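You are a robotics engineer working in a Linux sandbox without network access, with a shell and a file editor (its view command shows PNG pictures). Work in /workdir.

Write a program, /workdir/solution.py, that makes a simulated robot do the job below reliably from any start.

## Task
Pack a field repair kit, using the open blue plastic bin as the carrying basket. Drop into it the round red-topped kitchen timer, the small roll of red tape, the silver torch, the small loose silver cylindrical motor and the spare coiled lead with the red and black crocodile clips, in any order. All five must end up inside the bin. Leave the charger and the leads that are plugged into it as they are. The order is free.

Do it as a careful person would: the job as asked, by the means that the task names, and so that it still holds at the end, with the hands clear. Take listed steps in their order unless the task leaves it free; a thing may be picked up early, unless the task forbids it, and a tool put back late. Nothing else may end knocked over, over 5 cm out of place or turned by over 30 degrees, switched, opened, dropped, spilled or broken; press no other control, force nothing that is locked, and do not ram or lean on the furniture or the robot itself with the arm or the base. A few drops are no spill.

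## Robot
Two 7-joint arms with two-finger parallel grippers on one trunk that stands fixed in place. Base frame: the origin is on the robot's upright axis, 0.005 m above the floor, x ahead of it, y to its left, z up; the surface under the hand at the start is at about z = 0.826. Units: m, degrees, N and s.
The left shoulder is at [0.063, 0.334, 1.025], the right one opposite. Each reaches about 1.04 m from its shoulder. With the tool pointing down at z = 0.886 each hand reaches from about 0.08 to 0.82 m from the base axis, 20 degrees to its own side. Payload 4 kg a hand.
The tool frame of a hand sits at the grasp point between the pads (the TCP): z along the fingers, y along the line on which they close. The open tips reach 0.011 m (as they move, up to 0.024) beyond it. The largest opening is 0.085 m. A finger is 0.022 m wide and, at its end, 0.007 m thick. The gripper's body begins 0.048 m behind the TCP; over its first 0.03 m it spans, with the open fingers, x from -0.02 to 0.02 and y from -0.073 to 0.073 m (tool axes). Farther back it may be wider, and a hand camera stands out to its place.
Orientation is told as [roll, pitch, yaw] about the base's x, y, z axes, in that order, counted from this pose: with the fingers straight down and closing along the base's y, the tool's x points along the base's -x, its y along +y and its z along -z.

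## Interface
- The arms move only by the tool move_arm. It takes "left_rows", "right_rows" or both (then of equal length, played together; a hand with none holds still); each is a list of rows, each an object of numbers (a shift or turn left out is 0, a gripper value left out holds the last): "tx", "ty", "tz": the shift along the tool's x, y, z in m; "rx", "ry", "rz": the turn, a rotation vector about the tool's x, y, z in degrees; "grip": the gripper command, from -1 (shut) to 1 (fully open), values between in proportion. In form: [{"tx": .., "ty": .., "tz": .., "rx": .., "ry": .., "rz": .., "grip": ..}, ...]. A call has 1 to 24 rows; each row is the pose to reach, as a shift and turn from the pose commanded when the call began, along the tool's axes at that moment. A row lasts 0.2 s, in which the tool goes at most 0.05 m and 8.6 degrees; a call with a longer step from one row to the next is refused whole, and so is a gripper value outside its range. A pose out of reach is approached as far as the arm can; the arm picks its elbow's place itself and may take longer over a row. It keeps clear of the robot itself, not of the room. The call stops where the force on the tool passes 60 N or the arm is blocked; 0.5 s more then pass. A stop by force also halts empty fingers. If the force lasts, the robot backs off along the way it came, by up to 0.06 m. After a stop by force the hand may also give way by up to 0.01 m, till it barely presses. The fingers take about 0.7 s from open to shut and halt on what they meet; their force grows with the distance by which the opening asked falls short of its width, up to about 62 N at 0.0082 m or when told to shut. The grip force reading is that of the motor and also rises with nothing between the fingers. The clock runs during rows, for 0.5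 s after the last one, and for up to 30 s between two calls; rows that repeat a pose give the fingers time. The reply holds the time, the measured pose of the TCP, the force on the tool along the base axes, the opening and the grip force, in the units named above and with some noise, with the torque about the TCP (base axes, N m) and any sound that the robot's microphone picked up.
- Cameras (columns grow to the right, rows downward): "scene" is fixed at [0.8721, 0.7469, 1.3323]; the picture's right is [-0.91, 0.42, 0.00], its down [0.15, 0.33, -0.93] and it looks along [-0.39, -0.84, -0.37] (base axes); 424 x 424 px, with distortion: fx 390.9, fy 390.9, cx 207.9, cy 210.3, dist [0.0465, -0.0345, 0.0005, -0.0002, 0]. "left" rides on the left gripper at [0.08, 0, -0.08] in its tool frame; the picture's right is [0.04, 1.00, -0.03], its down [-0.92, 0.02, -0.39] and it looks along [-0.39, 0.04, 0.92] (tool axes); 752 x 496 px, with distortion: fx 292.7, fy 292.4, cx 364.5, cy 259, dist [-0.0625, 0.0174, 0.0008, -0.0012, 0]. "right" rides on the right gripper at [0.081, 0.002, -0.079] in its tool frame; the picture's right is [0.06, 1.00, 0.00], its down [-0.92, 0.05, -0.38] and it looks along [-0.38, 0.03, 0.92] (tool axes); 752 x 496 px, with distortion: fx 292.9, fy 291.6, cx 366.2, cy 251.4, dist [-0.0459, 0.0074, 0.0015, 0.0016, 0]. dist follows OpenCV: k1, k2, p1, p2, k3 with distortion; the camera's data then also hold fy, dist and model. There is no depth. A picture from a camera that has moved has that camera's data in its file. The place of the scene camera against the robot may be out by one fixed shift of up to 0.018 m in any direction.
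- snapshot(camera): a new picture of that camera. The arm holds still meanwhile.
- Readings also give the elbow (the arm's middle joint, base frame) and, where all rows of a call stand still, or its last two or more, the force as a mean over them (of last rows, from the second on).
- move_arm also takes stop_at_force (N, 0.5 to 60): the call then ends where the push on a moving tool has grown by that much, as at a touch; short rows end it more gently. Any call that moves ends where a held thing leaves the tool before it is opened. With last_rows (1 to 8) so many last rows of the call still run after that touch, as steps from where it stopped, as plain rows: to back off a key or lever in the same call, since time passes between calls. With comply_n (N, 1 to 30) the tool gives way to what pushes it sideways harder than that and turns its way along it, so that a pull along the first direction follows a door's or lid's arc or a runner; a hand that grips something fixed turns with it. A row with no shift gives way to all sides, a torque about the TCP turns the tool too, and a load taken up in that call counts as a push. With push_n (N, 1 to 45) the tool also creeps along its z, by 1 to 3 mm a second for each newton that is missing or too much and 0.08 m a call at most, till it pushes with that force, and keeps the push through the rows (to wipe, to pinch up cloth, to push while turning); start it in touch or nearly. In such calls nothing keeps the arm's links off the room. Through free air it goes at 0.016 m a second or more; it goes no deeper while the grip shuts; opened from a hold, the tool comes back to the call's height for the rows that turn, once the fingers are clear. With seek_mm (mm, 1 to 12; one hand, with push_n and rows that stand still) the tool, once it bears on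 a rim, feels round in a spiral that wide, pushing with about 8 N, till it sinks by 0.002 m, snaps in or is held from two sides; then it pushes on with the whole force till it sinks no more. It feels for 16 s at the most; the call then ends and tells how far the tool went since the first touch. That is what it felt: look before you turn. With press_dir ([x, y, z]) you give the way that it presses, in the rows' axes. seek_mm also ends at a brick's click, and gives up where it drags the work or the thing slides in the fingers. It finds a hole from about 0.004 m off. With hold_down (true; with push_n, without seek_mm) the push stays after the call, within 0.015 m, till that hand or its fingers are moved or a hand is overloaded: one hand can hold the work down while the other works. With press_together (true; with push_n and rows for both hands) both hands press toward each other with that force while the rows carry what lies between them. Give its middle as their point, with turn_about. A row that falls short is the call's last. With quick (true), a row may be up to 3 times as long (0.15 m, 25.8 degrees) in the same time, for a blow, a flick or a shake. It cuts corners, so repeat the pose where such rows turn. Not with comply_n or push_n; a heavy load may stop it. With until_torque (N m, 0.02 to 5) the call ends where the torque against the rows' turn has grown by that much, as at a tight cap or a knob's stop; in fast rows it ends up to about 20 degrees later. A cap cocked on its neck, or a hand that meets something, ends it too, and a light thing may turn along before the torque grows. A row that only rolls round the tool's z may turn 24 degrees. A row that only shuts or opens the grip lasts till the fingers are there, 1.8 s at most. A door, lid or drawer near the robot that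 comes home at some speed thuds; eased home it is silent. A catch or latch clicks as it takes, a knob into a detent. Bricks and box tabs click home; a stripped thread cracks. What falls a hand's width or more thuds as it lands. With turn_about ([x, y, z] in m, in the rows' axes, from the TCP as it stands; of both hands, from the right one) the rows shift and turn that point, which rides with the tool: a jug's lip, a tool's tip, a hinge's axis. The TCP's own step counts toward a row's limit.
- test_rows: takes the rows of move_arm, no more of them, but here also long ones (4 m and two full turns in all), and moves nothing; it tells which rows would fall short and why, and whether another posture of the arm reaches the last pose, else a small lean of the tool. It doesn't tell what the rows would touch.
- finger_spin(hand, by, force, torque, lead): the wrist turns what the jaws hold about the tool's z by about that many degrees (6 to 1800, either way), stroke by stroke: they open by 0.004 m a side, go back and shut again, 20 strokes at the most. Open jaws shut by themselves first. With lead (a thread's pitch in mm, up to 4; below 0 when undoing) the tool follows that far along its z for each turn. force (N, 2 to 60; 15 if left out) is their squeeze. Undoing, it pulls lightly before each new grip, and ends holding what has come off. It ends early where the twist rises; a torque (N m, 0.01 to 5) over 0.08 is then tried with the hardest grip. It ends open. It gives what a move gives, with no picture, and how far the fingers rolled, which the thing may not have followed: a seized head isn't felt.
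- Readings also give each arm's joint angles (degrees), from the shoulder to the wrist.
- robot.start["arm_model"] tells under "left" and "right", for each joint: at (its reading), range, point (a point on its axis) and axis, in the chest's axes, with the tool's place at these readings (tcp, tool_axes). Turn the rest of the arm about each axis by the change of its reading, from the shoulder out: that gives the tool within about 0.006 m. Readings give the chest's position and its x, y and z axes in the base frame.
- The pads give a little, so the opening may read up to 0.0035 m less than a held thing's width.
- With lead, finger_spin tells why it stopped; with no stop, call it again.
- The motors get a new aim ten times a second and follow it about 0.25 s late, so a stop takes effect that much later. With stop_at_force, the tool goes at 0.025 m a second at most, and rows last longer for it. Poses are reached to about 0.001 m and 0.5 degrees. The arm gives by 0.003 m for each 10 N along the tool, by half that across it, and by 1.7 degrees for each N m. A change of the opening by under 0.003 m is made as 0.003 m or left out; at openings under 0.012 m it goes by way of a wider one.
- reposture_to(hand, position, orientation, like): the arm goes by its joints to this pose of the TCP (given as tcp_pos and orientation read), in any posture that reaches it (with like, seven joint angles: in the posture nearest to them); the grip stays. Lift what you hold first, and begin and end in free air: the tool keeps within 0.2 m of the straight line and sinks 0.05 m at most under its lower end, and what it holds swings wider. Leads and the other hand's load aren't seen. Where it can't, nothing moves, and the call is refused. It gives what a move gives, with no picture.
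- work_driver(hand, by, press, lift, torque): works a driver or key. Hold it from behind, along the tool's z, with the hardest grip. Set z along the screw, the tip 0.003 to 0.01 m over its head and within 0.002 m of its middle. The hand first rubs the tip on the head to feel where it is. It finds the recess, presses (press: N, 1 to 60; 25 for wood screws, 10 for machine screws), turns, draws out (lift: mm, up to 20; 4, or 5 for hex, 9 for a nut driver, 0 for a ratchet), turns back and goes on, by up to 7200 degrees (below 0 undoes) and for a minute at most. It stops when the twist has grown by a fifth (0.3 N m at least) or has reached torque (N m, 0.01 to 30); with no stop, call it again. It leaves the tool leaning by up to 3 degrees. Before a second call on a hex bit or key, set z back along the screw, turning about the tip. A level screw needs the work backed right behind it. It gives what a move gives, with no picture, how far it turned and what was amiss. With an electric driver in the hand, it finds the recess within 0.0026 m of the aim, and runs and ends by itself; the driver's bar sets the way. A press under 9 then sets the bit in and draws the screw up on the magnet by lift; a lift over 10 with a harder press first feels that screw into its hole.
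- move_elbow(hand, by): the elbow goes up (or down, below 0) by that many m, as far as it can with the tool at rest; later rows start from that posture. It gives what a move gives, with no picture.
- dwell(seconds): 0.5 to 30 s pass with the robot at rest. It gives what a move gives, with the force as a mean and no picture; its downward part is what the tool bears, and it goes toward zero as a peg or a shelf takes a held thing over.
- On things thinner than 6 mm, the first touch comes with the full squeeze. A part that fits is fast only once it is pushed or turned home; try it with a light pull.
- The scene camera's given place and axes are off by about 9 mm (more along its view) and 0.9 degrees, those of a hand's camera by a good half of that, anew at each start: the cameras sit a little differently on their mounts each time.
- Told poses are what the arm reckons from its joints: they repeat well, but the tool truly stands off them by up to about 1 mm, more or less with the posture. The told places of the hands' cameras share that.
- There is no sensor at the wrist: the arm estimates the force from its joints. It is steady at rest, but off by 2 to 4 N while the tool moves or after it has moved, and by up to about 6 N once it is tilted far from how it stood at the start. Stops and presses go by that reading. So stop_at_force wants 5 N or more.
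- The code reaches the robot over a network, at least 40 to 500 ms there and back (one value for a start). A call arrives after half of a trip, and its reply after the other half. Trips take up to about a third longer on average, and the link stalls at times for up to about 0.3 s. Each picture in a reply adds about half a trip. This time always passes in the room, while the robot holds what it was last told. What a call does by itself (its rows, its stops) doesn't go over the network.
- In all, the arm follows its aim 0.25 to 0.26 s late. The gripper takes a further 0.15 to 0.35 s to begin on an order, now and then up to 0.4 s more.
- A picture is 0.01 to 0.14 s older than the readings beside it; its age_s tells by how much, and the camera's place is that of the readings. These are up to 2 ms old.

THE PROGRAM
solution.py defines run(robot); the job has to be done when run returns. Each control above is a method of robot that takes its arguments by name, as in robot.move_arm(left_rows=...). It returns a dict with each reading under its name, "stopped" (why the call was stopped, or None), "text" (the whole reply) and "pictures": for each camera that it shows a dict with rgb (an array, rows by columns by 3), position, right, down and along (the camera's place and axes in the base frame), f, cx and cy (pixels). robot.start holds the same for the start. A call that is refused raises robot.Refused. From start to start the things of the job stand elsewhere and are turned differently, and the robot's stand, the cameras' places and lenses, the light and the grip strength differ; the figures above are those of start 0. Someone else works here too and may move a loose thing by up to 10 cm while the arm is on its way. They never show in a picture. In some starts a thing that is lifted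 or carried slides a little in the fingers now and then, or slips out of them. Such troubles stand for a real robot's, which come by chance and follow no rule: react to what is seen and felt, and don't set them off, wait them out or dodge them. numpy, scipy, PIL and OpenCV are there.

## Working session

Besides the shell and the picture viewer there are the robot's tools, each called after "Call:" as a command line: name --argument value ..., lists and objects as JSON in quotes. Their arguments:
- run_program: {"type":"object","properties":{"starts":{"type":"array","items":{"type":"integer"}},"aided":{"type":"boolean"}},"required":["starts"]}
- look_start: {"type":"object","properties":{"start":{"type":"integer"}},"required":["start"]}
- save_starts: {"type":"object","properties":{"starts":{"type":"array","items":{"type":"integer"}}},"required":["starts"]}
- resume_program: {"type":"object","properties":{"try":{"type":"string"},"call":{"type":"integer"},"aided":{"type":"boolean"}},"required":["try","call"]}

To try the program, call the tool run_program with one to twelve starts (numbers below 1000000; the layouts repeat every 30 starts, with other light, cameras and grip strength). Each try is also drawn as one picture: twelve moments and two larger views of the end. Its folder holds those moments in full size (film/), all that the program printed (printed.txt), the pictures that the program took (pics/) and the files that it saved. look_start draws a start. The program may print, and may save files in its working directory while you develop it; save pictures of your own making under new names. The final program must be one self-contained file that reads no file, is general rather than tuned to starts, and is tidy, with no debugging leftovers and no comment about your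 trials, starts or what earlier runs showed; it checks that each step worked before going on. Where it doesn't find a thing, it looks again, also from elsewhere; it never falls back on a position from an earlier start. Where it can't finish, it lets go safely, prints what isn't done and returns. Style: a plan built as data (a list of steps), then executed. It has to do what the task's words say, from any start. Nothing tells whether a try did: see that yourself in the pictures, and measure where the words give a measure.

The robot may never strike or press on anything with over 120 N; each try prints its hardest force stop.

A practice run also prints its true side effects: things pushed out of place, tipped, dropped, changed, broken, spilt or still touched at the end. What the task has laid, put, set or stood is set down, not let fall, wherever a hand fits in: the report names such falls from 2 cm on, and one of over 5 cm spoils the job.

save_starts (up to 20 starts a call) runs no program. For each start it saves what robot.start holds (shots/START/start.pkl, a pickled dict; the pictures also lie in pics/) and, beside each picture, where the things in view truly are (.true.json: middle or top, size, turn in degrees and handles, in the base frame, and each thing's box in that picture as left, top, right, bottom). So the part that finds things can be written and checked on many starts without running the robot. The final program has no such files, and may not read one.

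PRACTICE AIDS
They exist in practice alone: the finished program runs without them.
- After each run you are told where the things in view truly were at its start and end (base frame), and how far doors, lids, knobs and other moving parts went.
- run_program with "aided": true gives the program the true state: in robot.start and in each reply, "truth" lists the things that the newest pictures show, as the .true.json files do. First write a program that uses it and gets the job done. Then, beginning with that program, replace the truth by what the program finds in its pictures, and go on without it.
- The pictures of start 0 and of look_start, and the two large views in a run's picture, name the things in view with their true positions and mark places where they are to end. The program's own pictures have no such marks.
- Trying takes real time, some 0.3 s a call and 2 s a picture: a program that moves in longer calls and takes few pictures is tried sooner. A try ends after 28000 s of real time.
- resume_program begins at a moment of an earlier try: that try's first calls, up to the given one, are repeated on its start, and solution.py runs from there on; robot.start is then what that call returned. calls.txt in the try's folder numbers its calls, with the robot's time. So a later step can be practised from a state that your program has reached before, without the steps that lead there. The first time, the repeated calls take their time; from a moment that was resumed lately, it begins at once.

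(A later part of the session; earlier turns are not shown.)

View /tmp/m.png

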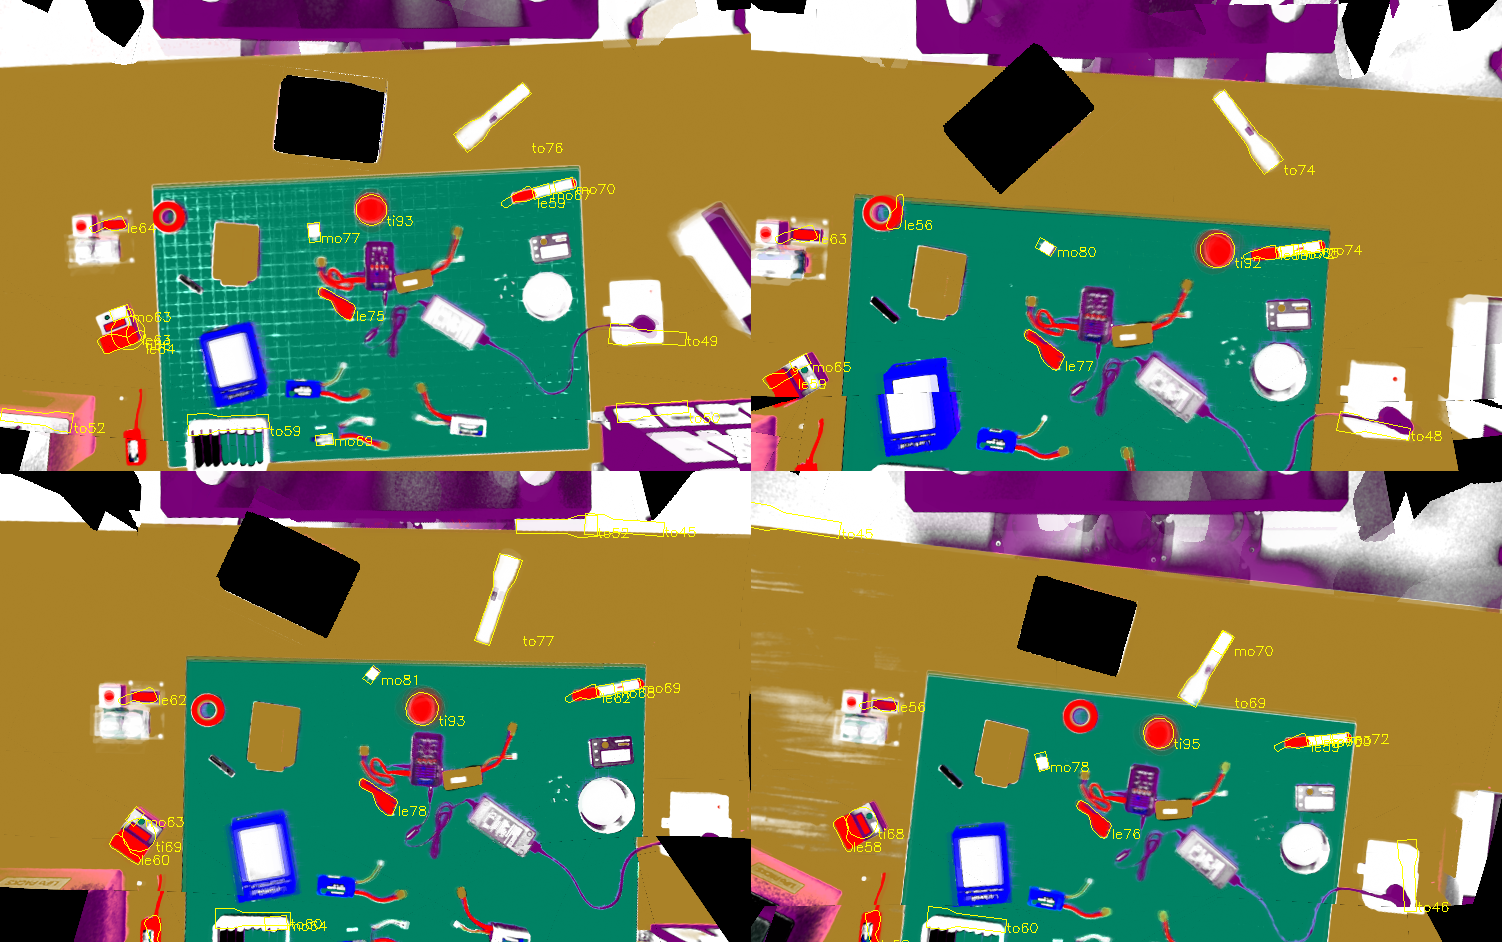

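View /tmp/m1.png

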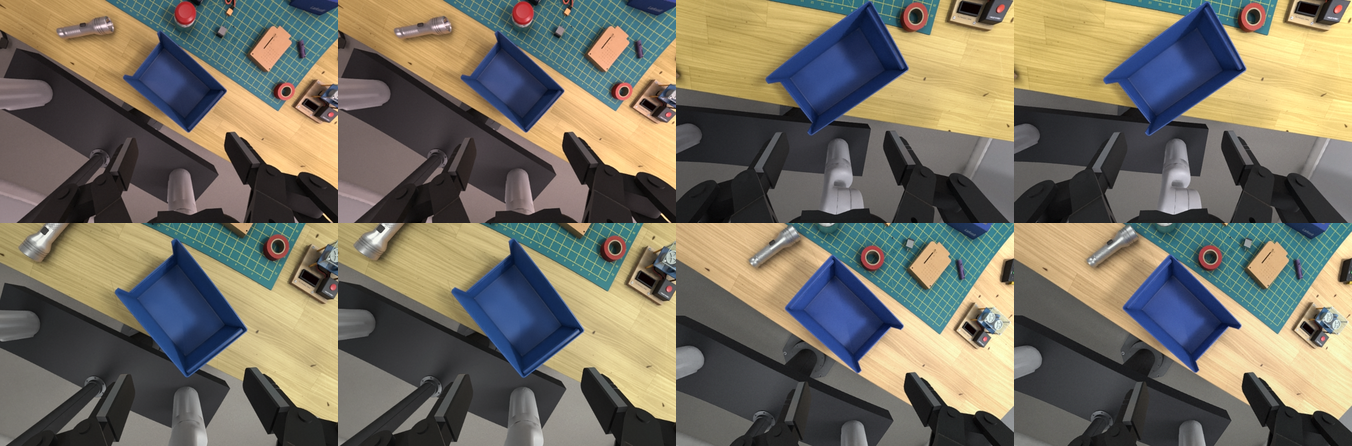

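```bash
cd /workdir && ls && ls src runs && cat src/a_geometry.py
```

```text
dv.py
explore_lib.py
mont.py
off.py
pics
runs
shots
solution.py
src
start0
t1.py
t2.py
t3.py
t4.py
t5.py
t6.py
t7.py
tab.py
runs:
002_start0
003_start0
004_start0
005_start3
005_start4
006_start1
006_start10
006_start11
006_start14
006_start18
006_start19
006_start5
006_start6
006_start7
006_start9

src:
a_geometry.py
b_vision.py
d_arm.py
x_collect.py
x_log.py
"""Packs the timer, the tape, the torch, the motor and the clip lead into the blue bin.

The hands' cameras survey the bench and are calibrated on its top. Each thing is then
measured from close by, gripped, lowered into a free part of the bin and checked there.
Lengths are in metres and angles in degrees, in the robot's base frame.
"""
import itertools
from dataclasses import dataclass, field, replace
from functools import cached_property

import cv2
import numpy as np
from scipy import ndimage, optimize
from scipy.spatial.transform import Rotation

UP = np.array([0.0, 0.0, 1.0])
TOOL_DOWN = np.diag([-1.0, 1.0, -1.0])
FULL_OPENING = 0.085
CAMERA_LEAN = 24.0          # tilt of the tool at which its camera looks about straight down


# ---------------------------------------------------------------- geometry

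def wrap(angle, period=360.0):
    return (angle + period / 2) % period - period / 2


def direction(angle):
    return np.array([np.cos(np.radians(angle)), np.sin(np.radians(angle)), 0.0])


def bearing(vector):
    return float(np.degrees(np.arctan2(vector[1], vector[0])))


def about_z(angle):
    return np.column_stack([direction(angle), direction(angle + 90), UP])


def apart(a, b):
    """Distance in the plane of the bench."""
    return float(np.hypot(a[0] - b[0], a[1] - b[1]))


def at_height(point, z):
    return np.array([point[0], point[1], z])


@dataclass
class Pose:
    """A tool pose. The camera is on the side `heading`; `tilt` swings the tips that way, `lean` to its left."""
    point: np.ndarray
    heading: float
    tilt: float = 0.0
    lean: float = 0.0

    @classmethod
    def of(cls, point, axes):
        angles = Rotation.from_matrix(axes * [1, -1, -1]).as_euler("ZXY", degrees=True)
        return cls(np.array(point, float), angles[0], -angles[2], angles[1])

    @property
    def axes(self):
        ahead, right = direction(self.heading), direction(self.heading - 90)
        tilt, lean = np.radians([self.tilt, self.lean])
        up, right = np.cos(lean) * UP + np.sin(lean) * right, np.cos(lean) * right - np.sin(lean) * UP
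        return np.column_stack([np.cos(tilt) * ahead + np.sin(tilt) * up, right,
                                np.sin(tilt) * ahead - np.cos(tilt) * up])

    def moved(self, shift):
        return replace(self, point=self.point + shift)

    def at_height(self, z):
        return replace(self, point=at_height(self.point, z))

    def carry(self, points):
        return points @ self.axes.T + self.point


def tip_reach(opening):
    """How far the finger tips stand beyond the TCP; they swing forward as they shut."""
    return 0.024 - 0.013 * (opening / FULL_OPENING) ** 2.4


def bar(start, end, half_x, half_thick, step):
    """Points on a bar between two (y, z) places of the tool frame."""
    start, end = np.array(start), np.array(end)
    length = np.linalg.norm(end - start)
    along = (end - start) / length
    spans = [np.linspace(low, high, int(np.ceil((high - low) / step)) + 1)
             for low, high in ((-half_x, half_x), (0, length), (-half_thick, half_thick))]
    x, s, t = np.meshgrid(*spans, indexing="ij")
    skin = np.ones(x.shape, bool)
    skin[1:-1, 1:-1, 1:-1] = False
    yz = start + s[skin][:, None] * along + t[skin][:, None] * [-along[1], along[0]]
    return np.column_stack([x[skin], yz])


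def hand_parts(opening, step=0.008):
    """The hand's outline at an opening, as named point sets in the tool frame."""
    half, tip, shut = opening / 2, tip_reach(opening), 1 - opening / FULL_OPENING
    knuckle = (0.062 - 0.007 * shut ** 2, -0.081 + 0.024 * shut)
    parts = []
    for side in ([1, 1, 1], [1, -1, 1]):
        parts += [("pad", side * bar((half + 0.0035, tip), (half + 0.0035, tip - 0.037), 0.011, 0.0035, step / 2)),
                  ("finger", side * bar((half + 0.01, tip - 0.006), (half + 0.01, tip - 0.04), 0.011, 0.003, step)),
                  ("link", side * bar((half + 0.024, tip - 0.04), knuckle, 0.0175, 0.0065, step)),
                  ("link", side * bar((knuckle[0], knuckle[1] + 0.004), (knuckle[0], knuckle[1] - 0.006),
                                      0.0175, 0.0065, step)),
                  ("link", side * bar((half + 0.008, tip - 0.037), (0.013, -0.072), 0.02, 0.006, step))]
    turn, z = np.meshgrid(np.linspace(0, 2 * np.pi, 24, endpoint=False), np.arange(-0.09, -0.33, -1.5 * step))
    return parts + [
        ("palm", bar((0, -0.046), (0, -0.09), 0.024, 0.028, step)),
        ("wrist", np.column_stack([0.039 * np.cos(turn).ravel(), 0.039 * np.sin(turn).ravel(), z.ravel()])),
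        ("box", bar((0, -0.073), (0, -0.112), 0.016, 0.017, step) + [-0.051, 0, 0]),
        ("camera", bar((0, -0.072), (0, -0.112), 0.021, 0.019, step) + [0.086, 0, 0]),
        ("camera", bar((0, -0.135), (0, -0.168), 0.018, 0.047, step) + [0.055, 0, 0])]


# ---------------------------------------------------------------- pictures

@dataclass
class Grid:
    """A square-celled patch of a level plane; rows run along x and columns along y."""
    centre: np.ndarray
    half: tuple
    cell: float

    @property
    def shape(self):
        return tuple(2 * int(round(h / self.cell)) + 1 for h in self.half)

    def place(self, row, column):
        return np.stack([self.centre[0] + (np.asarray(row) - self.shape[0] // 2) * self.cell,
                         self.centre[1] + (np.asarray(column) - self.shape[1] // 2) * self.cell], -1)

    def index(self, points):
        return (np.asarray(points)[..., :2] - self.centre[:2]) / self.cell + np.array(self.shape) // 2

    def points(self, z):
        xy = self.place(*np.indices(self.shape))
        return np.dstack([xy, np.full(self.shape, z)])


class View:
    """One picture of a hand's camera. `mount` is that camera's correction: a shift and a turn."""

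    def __init__(self, picture, mount, hand_outline=()):
        self.rgb = np.ascontiguousarray(picture["rgb"], np.uint8)
        self.told_place = np.array(picture["position"], float)
        self.told_axes = np.column_stack([picture[k] for k in ("right", "down", "along")])
        self.lens = np.array([[picture["f"], 0, picture["cx"]],
                              [0, picture.get("fy", picture["f"]), picture["cy"]], [0, 0, 1]])
        self.dist = np.array(picture.get("dist", np.zeros(5)), float)
        self.mount = mount
        rows, columns = self.rgb.shape[:2]
        corners = np.array([[0, 0], [columns, 0], [0, rows], [columns, rows]])
        self.widest = 1.1 * (self.undistort(corners) ** 2).sum(1).max()
        self.hand_outline = hand_outline
        self.mask_hand()

    def mask_hand(self):
        self.clear = ~self.silhouette(self.hand_outline, grow=10 if self.mount.any() else 30)

    @cached_property
    def colours(self):
        return colour_maps(self)

    @property
    def place(self):
        return self.told_place + self.told_axes @ self.mount[:3]

    @property
    def axes(self):
        return self.told_axes @ cv2.Rodrigues(self.mount[3:])[0]

    def undistort(self, pixels):
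        pixels = np.asarray(pixels, float).reshape(-1, 1, 2)
        stop = (cv2.TERM_CRITERIA_COUNT, 30, 0)
        return cv2.undistortPointsIter(pixels, self.lens, self.dist, None, None, stop).reshape(-1, 2)

    def project(self, points):
        """Pixels of points; those outside the lens's field come out far off the picture."""
        local = (np.asarray(points) - self.place) @ self.axes
        depth = np.maximum(local[..., 2], 1e-4)
        x, y = local[..., 0] / depth, local[..., 1] / depth
        k1, k2, p1, p2, k3 = self.dist
        r2 = x * x + y * y
        gain = 1 + r2 * (k1 + r2 * (k2 + r2 * k3))
        u = self.lens[0, 0] * (x * gain + 2 * p1 * x * y + p2 * (r2 + 2 * x * x)) + self.lens[0, 2]
        v = self.lens[1, 1] * (y * gain + 2 * p2 * x * y + p1 * (r2 + 2 * y * y)) + self.lens[1, 2]
        return np.where((r2 < self.widest)[..., None], np.stack([u, v], -1), -1e4)

    def rays(self, pixels):
        flat = self.undistort(pixels)
        return np.column_stack([flat, np.ones(len(flat))]) @ self.axes.T

    def on_plane(self, pixels, z):
        rays = self.rays(pixels)
        return self.place + rays * ((z - self.place[2]) / rays[:, 2:])

    def slide(self, point, z):
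        """Where the line of sight through a point has the height z."""
        return self.place + (point - self.place) * (z - self.place[2]) / (point[2] - self.place[2])

    def silhouette(self, bodies, grow=0):
        """The pixels that some convex point sets cover."""
        mask = np.zeros(self.rgb.shape[:2], np.uint8)
        for body in bodies:
            pixels = self.project(body)
            pixels = pixels[pixels[:, 0] > -1e3]
            if len(pixels) > 2:
                hull = cv2.convexHull(np.round(pixels).astype(np.int32))
                cv2.fillConvexPoly(mask, hull, 1)
                if grow:
                    cv2.polylines(mask, [hull], True, 1, 2 * grow)
        return mask > 0

    def sample(self, image, points):
        """Values of a picture-sized array at some points in the room, 0 outside the picture."""
        pixels = self.project(points)
        return ndimage.map_coordinates(image, [pixels[..., 1], pixels[..., 0]], np.float32, order=1)

    def top(self, grid, z):
        """The picture laid onto a level plane, and the cells that it shows."""
        pixels = self.project(grid.points(z)).astype(np.float32)
        return (cv2.remap(self.rgb, pixels, None, cv2.INTER_LINEAR, borderMode=cv2.BORDER_REPLICATE),
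                cv2.remap(self.clear.view(np.uint8), pixels, None, cv2.INTER_NEAREST) > 0)


# ---------------------------------------------------------------- bench height and camera mounts

def rough_bench_height(views, heights):
    """The height at which the pictures, laid onto a level plane, agree best."""
    grid = Grid(np.array([0.65, 0.0]), (0.3, 0.5), 0.004)

    def agreement(z):
        layers = []
        for view in views:
            rgb, seen = view.top(grid, z)
            light = np.log(rgb.astype(np.float32) + 10)
            layers.append((cv2.GaussianBlur(light, (0, 0), 1.2) - cv2.GaussianBlur(light, (0, 0), 4),
                           ndimage.binary_erosion(seen, iterations=5)))
        total = weight = 0.0
        for (a, seen_a), (b, seen_b) in itertools.combinations(layers, 2):
            both = seen_a & seen_b
            a, b = np.tanh(a[both] / 0.08), np.tanh(b[both] / 0.08)
            total += (a * b).sum()
            weight += np.sqrt((a * a).sum() * (b * b).sum())
        return total / (weight + 100)

    return float(max(heights, key=agreement))


def matched_pixels(views, z, search, widest_turn):
    """Patches of the mat found again in other views: (view, pixels, other view, pixels there)."""
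    grid, radius = Grid(np.array([0.72, 0.0]), (0.33, 0.6), 0.001), 18
    layers = []
    for view in views:
        rgb, seen = view.top(grid, z)
        light = np.log(rgb[..., 0].astype(np.float32) + rgb[..., 1] + 20)
        detail = cv2.GaussianBlur(light, (0, 0), 1.2) - cv2.GaussianBlur(light, (0, 0), 5)
        span = 2 * (radius + search) + 3
        whole = cv2.erode(seen.view(np.uint8), np.ones((span, span), np.uint8), borderValue=0) > 0
        on_mat = cv2.blur(is_mat(cv2.medianBlur(rgb, 11)).astype(np.float32), (2 * radius + 5,) * 2) > 0.97
        layers.append((detail, whole & on_mat))
    matches = []
    for i, j in itertools.combinations(range(len(views)), 2):
        if np.degrees(Rotation.from_matrix(views[i].axes.T @ views[j].axes).magnitude()) > widest_turn:
            continue
        cells = np.argwhere((layers[i][1] & layers[j][1])[::24, ::24]) * 24
        pairs = []
        for row, column in cells:
            patch, area = (layers[k][0][row - r:row + r + 1, column - r:column + r + 1]
                           for k, r in ((i, radius), (j, radius + search)))
            score = cv2.matchTemplate(area, patch, cv2.TM_CCOEFF_NORMED)
            r, c = np.unravel_index(score.argmax(), score.shape)
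            if score[r, c] > 0.7 and 0 < min(r, c) and max(r, c) < 2 * search:
                pairs.append((row, column, row + r - search + peak_offset(score[r - 1:r + 2, c]),
                              column + c - search + peak_offset(score[r, c - 1:c + 2])))
        if len(pairs) >= 5:
            pairs = np.array(pairs)
            a, b = (np.column_stack([grid.place(*part.T), np.full(len(pairs), z)])
                    for part in (pairs[:, :2], pairs[:, 2:]))
            matches.append((views[i], views[i].project(a), views[j], views[j].project(b)))
    return matches


def peak_offset(three):
    return 0.5 * (three[0] - three[2]) / min(three[0] - 2 * three[1] + three[2], -1e-9)


def calibrate(views, mounts, z):
    """Corrects the mounts in place so that all views agree on the mat; gives its height and the misfit."""
    spread = np.tile([0.004, 0.004, 0.008, 0.008, 0.008, 0.008], len(mounts))
    misfit = np.inf
    for search, widest_turn in ((11, 40), (9, 75), (6, 180), (3, 180)):
        matches = matched_pixels(views, z, search, widest_turn)
        if not matches:
            break

        def errors(x):
            for mount, values in zip(mounts, (x[1:] * spread).reshape(-1, 6)):
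                mount[:] = values
            gaps = [(a.on_plane(pa, x[0] / 100) - b.on_plane(pb, x[0] / 100))[:, :2].ravel() / 0.0005
                    for a, pa, b, pb in matches]
            return np.concatenate(gaps + [2 * x[1:]])

        fit = optimize.least_squares(errors, np.r_[100 * z, np.concatenate(mounts) / spread],
                                     loss="soft_l1", max_nfev=25)
        misfit = 0.0005 * float(np.median(np.abs(errors(fit.x))))
        z = fit.x[0] / 100
    return z, misfit
```

```bash
cd /workdir && cat src/b_vision.py
```

```text
# ---------------------------------------------------------------- colours

def ramp(value, zero, one):
    return np.clip((value - zero) / (one - zero), 0, 1)


def tints(rgb):
    """Red and blue against green, as logarithms, and the brightness."""
    r, g, b = np.moveaxis(cv2.GaussianBlur(rgb.astype(np.float32), (0, 0), 0.7) + 4, -1, 0)
    return np.log(r / g), np.log(b / g), np.maximum(np.maximum(r, g), b)


def is_mat(rgb):
    red, blue, _ = tints(rgb)
    return (red < -0.27) & (blue > -0.25) & (blue < 0.36)


def colour_maps(view):
    """For each colour that matters, how well each pixel fits it (0 to 255)."""
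    red, blue, light = tints(view.rgb)
    warmth = red - blue
    maps = {"red": ramp(red - 0.85 * np.abs(blue), 0.14, 0.3),
            "blue": ramp(blue, 0.3, 0.42) * ramp(red, 0.1, -0.05),
            "mat": ramp(red, -0.18, -0.32) * ramp(blue, 0.42, 0.32)}
    wooden = (warmth > 0.2) & (red > 0) & (maps["red"] == 0) & view.clear
    wood_warmth = np.clip(np.median(warmth[wooden]), 0.25, 0.55) if wooden.mean() > 0.04 else 0.42
    light = light / np.median(np.r_[0.75 * light[wooden], light[(maps["mat"] == 1) & view.clear], 120])
    warm = ramp(warmth, 0.35 * wood_warmth, 0.7 * wood_warmth)
    grey = (1 - warm) * ramp(red, -0.28, -0.16) * ramp(blue, 0.32, 0.2) * ramp(red + blue, -0.32, -0.2)
    maps["dark"] = ramp(light, 0.6, 0.42) * ramp(red, -0.65, -0.4) * (1 - maps["red"])
    maps["wood"] = warm * (1 - maps["red"]) * ramp(red, -0.1, -0.03) * ramp(light, 0.25, 0.4)
    maps["grey"] = grey * (1 - maps["red"]) * ramp(light, 0.5, 0.7)
    maps["shiny"] = maps["grey"] * ramp(light, 0.6, 1.0)
    maps["cord"] = maps["red"] + maps["dark"]
    maps = {name: np.round(255 * value).astype(np.uint8) for name, value in maps.items()}
    printed = (255 * ramp(red + blue, -0.12, -0.22) * ramp(red, 0.16, 0.08)).astype(np.uint8)
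    closed = cv2.morphologyEx(maps["mat"], cv2.MORPH_CLOSE, disc(7))
    maps["mat"] = np.maximum(maps["mat"], np.minimum(closed, printed))
    return maps


def disc(radius):
    return cv2.getStructuringElement(cv2.MORPH_ELLIPSE, (2 * int(round(radius)) + 1,) * 2)


def mosaic(views, grid, z, scene):
    """The views' colour maps merged on a level plane, each cell mostly from straight above it."""
    points = grid.points(z).astype(np.float32)
    total, maps = np.zeros(grid.shape, np.float32), {}
    for view in views:
        pixels = view.project(points).astype(np.float32)
        clear = view.clear & ~view.silhouette([scene.bin.outline()] if scene.bin else [], grow=2)
        weight = cv2.remap(clear.astype(np.float32), pixels, None, cv2.INTER_NEAREST)
        weight *= ((view.place[2] - z) / np.linalg.norm(points - view.place, axis=-1)) ** 16
        total += weight
        for name, values in view.colours.items():
            maps[name] = maps.get(name, 0) + weight * cv2.remap(values, pixels, None, cv2.INTER_LINEAR)
    maps = {name: values / (255 * total + 1e-20) for name, values in maps.items()}
    maps["seen"] = (total > 0).astype(np.float32)
    off_mat = np.ones(grid.shape, np.float32)
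    if scene.mat_corners is not None:
        cv2.fillConvexPoly(off_mat, np.round(grid.index(scene.mat_corners)[:, ::-1]).astype(np.int32), 0)
    maps["bench"] = np.minimum(maps["mat"] + maps["wood"] * off_mat, 1)
    return maps


def largest_patch(mask):
    labels, count = ndimage.label(mask)
    return labels == 1 + np.bincount(labels.ravel())[1:].argmax() if count else mask


def find_mat(views, scene):
    """The corners of a rectangle just inside the cutting mat."""
    grid = Grid(*BENCH, 0.004)
    mat = (mosaic(views, grid, scene.z, scene)["mat"] > 0.7).astype(np.uint8)
    cells = np.argwhere(largest_patch(cv2.morphologyEx(mat, cv2.MORPH_OPEN, disc(3)) > 0))
    centre, size, angle = cv2.minAreaRect(grid.place(*cells.T).astype(np.float32))
    return cv2.boxPoints((centre, (size[0] - 0.03, size[1] - 0.03), angle))


# ---------------------------------------------------------------- the things

@dataclass
class Shape:
    """How a thing of nominal size looks from above, and how it is gripped.

    Its own x runs along it. `marks` holds (colour, weight, points): the weighted mean colours
    at these points add up to 1 where the thing fits perfectly.
    """
    outline: np.ndarray
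    marks: list
    height: float
    level: float                # height of the outline that is seen from above
    grips: list                 # (x, y, width, turns of the hand from the thing's x, cost)
    round: bool = False
    least_fit: float = 0.6


def mm(*numbers):
    return np.reshape(numbers, (-1, 2)) / 1000


def circle(radius):
    return np.array([direction(angle)[:2] for angle in range(0, 360, 10)]) * radius / 1000


def oblong(x0, x1, half_width):
    return mm(x0, -half_width, x1, -half_width, x1, half_width, x0, half_width)


def band(polygon, nearest, farthest, step=1.0):
    """Points between two distances (mm) from a polygon's edge; inside counts below 0."""
    contour = (polygon * 1000).astype(np.float32)
    radius = np.linalg.norm(contour, axis=1).max() + max(farthest, 0)
    ticks = np.arange(-radius, radius, step)
    points = np.stack(np.meshgrid(ticks, ticks), -1).reshape(-1, 2) @ about_z(31)[:2, :2]
    depth = np.array([-cv2.pointPolygonTest(contour, point, True) for point in points.tolist()])
    return points[(depth >= nearest) & (depth <= farthest)] / 1000


def timer_shapes():
    top = circle(31.5)
    marks = [("red", 0.5, band(top, -99, -14, 3)), ("red", 0.5, band(top, -6, 0)), ("red", -0.6, band(top, 0, 7))]
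    return [Shape(top, marks, 0.063, 0.05, [(0, 0, 0.064, range(0, 360, 15), 0)], round=True, least_fit=0.75)]


def tape_shapes():
    roll = circle(30.5)
    marks = [("red", 1.0, band(roll, -9, 0)), ("red", -0.8, band(roll, 0, 7)), ("red", -0.8, band(roll, -99, -12, 3))]
    return [Shape(roll, marks, 0.019, 0.017, [(0, 0, 0.061, range(0, 360, 15), 0)], round=True, least_fit=0.7)]


def torch_shapes():
    side = mm(-89, 15, 22, 15, 48, 23.5, 89, 23.5)
    body = np.vstack([side, side[::-1] * [1, -1]])
    gleam = body * [1, 0.85]
    marks = [("shiny", 0.3, band(gleam, -99, 0, 2)), ("grey", 0.4, band(gleam, -7, 0, 1.5)),
             ("shiny", -0.6, band(gleam, 0, 7, 1.5)), ("bench", 0.2, band(body, 3, 14, 3)),
             ("dark", 0.1, band(oblong(-2, 17, 6), -99, 0))]
    return [Shape(body, marks, 0.047, 0.025, [(x, 0, 0.031, (0, 180), cost)
                                              for x, cost in ((0.004, 0), (-0.012, 1), (-0.028, 3))], least_fit=0.55)]


def motor_shapes():
    can, body = oblong(-13.5, 9.5, 11), oblong(-13.5, 13.5, 11)
    marks = [("grey", 0.6, band(can, -99, 0, 0.7)), ("grey", -0.5, band(can, 0, 4, 0.7)),
             ("bench", 0.3, band(body, 4, 10)), ("grey", 0.1, band(oblong(-21, -14.5, 1), -99, 0, 0.5)),
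             ("bench", -0.1, band(oblong(10, 13, 10), -99, 0, 0.7))]
    return [Shape(oblong(-22.5, 13.5, 11), marks, 0.016, 0.016,
                  [(0, 0, 0.022, (0, 180), 0), (-0.0045, 0, 0.036, (90, 270), 6)], least_fit=0.7)]


def lead_shapes():
    hank = mm(-48, 2, -46, 7, -30, 11, -14, 13, 15, 17, 28, 19.5, 35, 17, 38, 8, 42, -2, 42, -10, 36, -14,
              20, -15.5, 8, -14, -2, -9, -13, -3, -22, -5, -36, -9, -43, -8, -46, -4)
    clip = mm(-12, 0, -12, 6, 36, 7.5, 34, 3, 42, -2, 42, -10, 20, -10.5, 5, -7.5)
    marks = [("cord", 0.6, band(hank, -99, 0, 1.2)), ("cord", -0.5, band(hank, 0, 6, 1.2)),
             ("red", 0.25, band(clip, -99, 0)), ("dark", 0.15, band(hank, -4, 0))]
    grips = [(0.028, 0.002, 0.035, (0, 180), 0.6), (0.02, 0.002, 0.035, (0, 180), 0),
             (0.012, 0.0015, 0.034, (0, 180), 0), (-0.03, 0.001, 0.021, (10, 190), 4)]
    return [Shape(hank, marks, 0.017, 0.011, grips)]


SHAPES = {"timer": timer_shapes(), "tape": tape_shapes(), "torch": torch_shapes(),
          "motor": motor_shapes(), "lead": lead_shapes()}
BENCH = (np.array([0.6, 0.0]), (0.47, 0.75))        # middle and half size of what the arms can work on


@dataclass
class Thing:
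    """A shape where it was found on the bench."""
    shape: Shape
    centre: np.ndarray
    angle: float
    scale: float
    fit: float

    def place(self, points):
        return self.centre[:2] + self.scale * np.asarray(points) @ about_z(self.angle)[:2, :2].T

    @property
    def height(self):
        return self.scale * self.shape.height

    def body(self):
        """Points round the thing's foot and top."""
        corners = self.place(self.shape.outline)
        edge = np.vstack([np.linspace(a, b, int(np.linalg.norm(b - a) / 0.008) + 1, endpoint=False)
                          for a, b in zip(corners, np.roll(corners, 1, axis=0))])
        return np.vstack([np.column_stack([edge, np.full(len(edge), self.centre[2] + z)]) for z in (0, self.height)])


def rough_fits(shape, maps, grid, count):
    """The best few places and angles of a shape in a mosaic."""
    best, best_angle = np.full(grid.shape, -9.0, np.float32), np.zeros(grid.shape)
    radius = int(1.1 * max(np.linalg.norm(points, axis=1).max() for _, _, points in shape.marks) / grid.cell) + 2
    for angle, scale in ([(0, 0.9), (0, 1.0), (0, 1.1)] if shape.round else [(a, 0.96) for a in range(0, 360, 12)]):
        kernels = {}
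        for colour, weight, points in shape.marks:
            cells = np.round(scale * points @ about_z(angle)[:2, :2].T / grid.cell).astype(int) + radius
            kernel = kernels.setdefault(colour, np.zeros((2 * radius + 1,) * 2, np.float32))
            np.add.at(kernel, tuple(cells.T), weight / len(points))
        fit = sum(cv2.filter2D(maps[colour], -1, kernel, borderType=cv2.BORDER_CONSTANT)
                  for colour, kernel in kernels.items())
        best_angle[fit > best] = angle
        best = np.maximum(best, fit)
    peaks = np.argwhere((best == ndimage.maximum_filter(best, radius)) & (best > 0.25))
    peaks = sorted(map(tuple, peaks), key=lambda peak: -best[peak])[:count]
    return [(grid.place(*peak), best_angle[peak]) for peak in peaks]


def fine_fit(shape, views, scene, centre, angle):
    grid = Grid(centre, (np.abs(shape.outline).max() * 1.2 + 0.03,) * 2, 0.0007)
    maps = mosaic(views, grid, scene.z + shape.level, scene)

    def thing_at(x, fit=0.0):
        return Thing(shape, at_height(centre + x[:2] / 1000, scene.z), angle + x[2],
                     float(np.clip(1 + x[3] / 100, 0.8, 1.22)), fit)

    def misfit(x):
        thing = thing_at(x)
        return -sum(weight * ndimage.map_coordinates(maps[colour], grid.index(thing.place(points)).T, order=1).mean()
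                    for colour, weight, points in shape.marks)

    def descend(start):
        return optimize.minimize(misfit, start, method="Nelder-Mead", options={
            "initial_simplex": start + np.vstack([np.zeros(4), np.diag([3.0, 3, 6, 5])]), "xatol": 0.1, "fatol": 1e-3})

    turns = (0,) if shape.round else (0, 90, 180, 270)
    result = min((descend(np.array([0, 0, turn, -3.0])) for turn in turns), key=lambda r: r.fun)
    result = descend(result.x)
    return thing_at(result.x, -result.fun)


def sightings(kind, views, scene, around=None, radius=0.15, count=3):
    """What looks like a thing of this kind, best first: on the whole bench, or round a point."""
    grid = Grid(*BENCH, 0.002) if around is None else Grid(around, (radius, radius), 0.002)
    found = []
    for shape in SHAPES[kind]:
        maps = mosaic(views, grid, scene.z + shape.level, scene)
        found += [fine_fit(shape, views, scene, *start) for start in rough_fits(shape, maps, grid, count)]
    return sorted(found, key=lambda thing: thing.shape.least_fit - thing.fit)


# ---------------------------------------------------------------- the bin

@dataclass
class Bin:
    """The bin by its rim; its own x runs along it, from the middle of its foot."""
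    centre: np.ndarray
    angle: float
    length: float
    width: float
    height: float

    def to_base(self, points):
        return np.asarray(points) @ about_z(self.angle).T + self.centre

    def to_local(self, points):
        return (np.asarray(points) - self.centre) @ about_z(self.angle)

    @property
    def rim_z(self):
        return self.centre[2] + self.height

    def rim(self, outward=0.0):
        """Points along the two long sides of the rim and along its two ends."""
        x, y = self.length / 2, self.width / 2
        run = np.linspace(-0.92, 0.92, 24)
        sides = [(run * x, sign * (y + outward)) for sign in (1, -1)]
        sides += [(sign * (x + outward), run * y) for sign in (1, -1)]
        return self.to_base([np.column_stack(np.broadcast_arrays(*side, self.height)) for side in sides])

    def outline(self):
        rim = self.rim().reshape(-1, 3)
        corners = self.to_base([[a * self.length / 2, b * self.width / 2, self.height]
                                for a in (1, -1) for b in (1, -1)])
        return np.vstack([rim, corners, self.centre + (corners - self.centre) * [0.95, 0.93, 0]])


def rough_bin(views, scene):
    """The bin as the largest patch that is blue from all sides, a rim's height over the bench."""
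    height, grid = 0.115, Grid(*BENCH, 0.004)
    points, blue, seen = grid.points(scene.z + height), 0.0, 0.0
    for view in views:
        mask = cv2.morphologyEx((view.colours["blue"] > 127).astype(np.uint8), cv2.MORPH_OPEN, disc(2))
        for contour in cv2.findContours(mask, cv2.RETR_EXTERNAL, cv2.CHAIN_APPROX_SIMPLE)[0]:
            cv2.fillConvexPoly(mask, cv2.convexHull(contour), 1)
        blue += view.sample(mask & view.clear, points)
        seen += view.sample(view.clear, points)
    cells = np.argwhere(largest_patch(blue > 0.7 * seen + 0.1))
    if len(cells) * grid.cell ** 2 < 0.015:
        return None
    centre, (length, width), angle = cv2.minAreaRect(grid.place(*cells.T).astype(np.float32))
    if length < width:
        length, width, angle = width, length, angle + 90
    return Bin(at_height(centre, scene.z), angle, length, width, height)


def rim_pixels(box, view, search):
    """Where the blue ends near each side of the expected rim, if that side is seen from within."""
    offsets = np.arange(-search - 0.004, search + 0.004, 0.0005)
    lines = np.stack([box.rim(offset) for offset in offsets], axis=2)
    tint = tints(view.rgb)[1]
    blue, clear = view.sample(np.clip(tint, 0.05, 0.5), lines), view.sample(view.clear, lines) > 0.99
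    fall = -ndimage.gaussian_filter1d(blue, 2, axis=2, order=1)
    fall[~ndimage.minimum_filter1d(clear, 13, axis=2)] = 0
    fall[(np.roll(blue, 7, axis=2) < 0.36) | (np.roll(blue, -7, axis=2) > 0.36)] = 0
    fall[..., :8] = fall[..., -8:] = 0
    x, y, _ = box.to_local(view.place)
    within = np.array([y, -y, x, -x]) < np.array([box.width, box.width, box.length, box.length]) / 2 + 0.005
    return [(side, view.project(lines[side, k, fall[side, k].argmax()]))
            for side, k in np.argwhere(fall.max(axis=2) > 0.012) if within[side]]


def fit_bin(box, views, sized):
    """The bin fitted to its rim in the views, or None; if `sized`, only its place is fitted."""
    def changed(x):
        return Bin(box.centre + [x[0], x[1], 0], box.angle + 500 * x[2],
                   box.length + x[3], box.width + x[4], box.height + x[5])

    def errors(x):
        trial, gaps = changed(x), []
        for view, sides, pixels in edges:
            px, py, _ = trial.to_local(view.on_plane(pixels, trial.rim_z)).T
            gaps.append(np.where(sides < 2, np.abs(py) - trial.width / 2, np.abs(px) - trial.length / 2))
        return np.concatenate(gaps + [x * ([0.01] * 3 + [100 if sized else 0.05] * 3)]) / 0.001

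    for search in (0.035, 0.012, 0.005):
        edges = [(view, *map(np.array, zip(*found))) for view in views if (found := rim_pixels(box, view, search))]
        if not edges:
            return None
        fit = optimize.least_squares(errors, np.zeros(6), loss="soft_l1", x_scale=0.001)
        box = changed(fit.x)
    support = np.bincount(np.concatenate([sides for _, sides, _ in edges])[np.abs(fit.fun[:-6]) < 2], minlength=4)
    plausible = 0.17 < box.length < 0.3 and 0.11 < box.width < 0.2 and 0.08 < box.height < 0.17
    ends_seen = support[2:].sum() >= 8 and (sized or support[2:].min() >= 2)
    return box if plausible and support[:2].min() >= 8 and ends_seen else None


@dataclass
class Scene:
    """What is known of the bench: the mat's height and corners, the bin, and the things outside it."""
    z: float
    mat_corners: np.ndarray = None
    bin: Bin = None
    things: dict = field(default_factory=dict)
```

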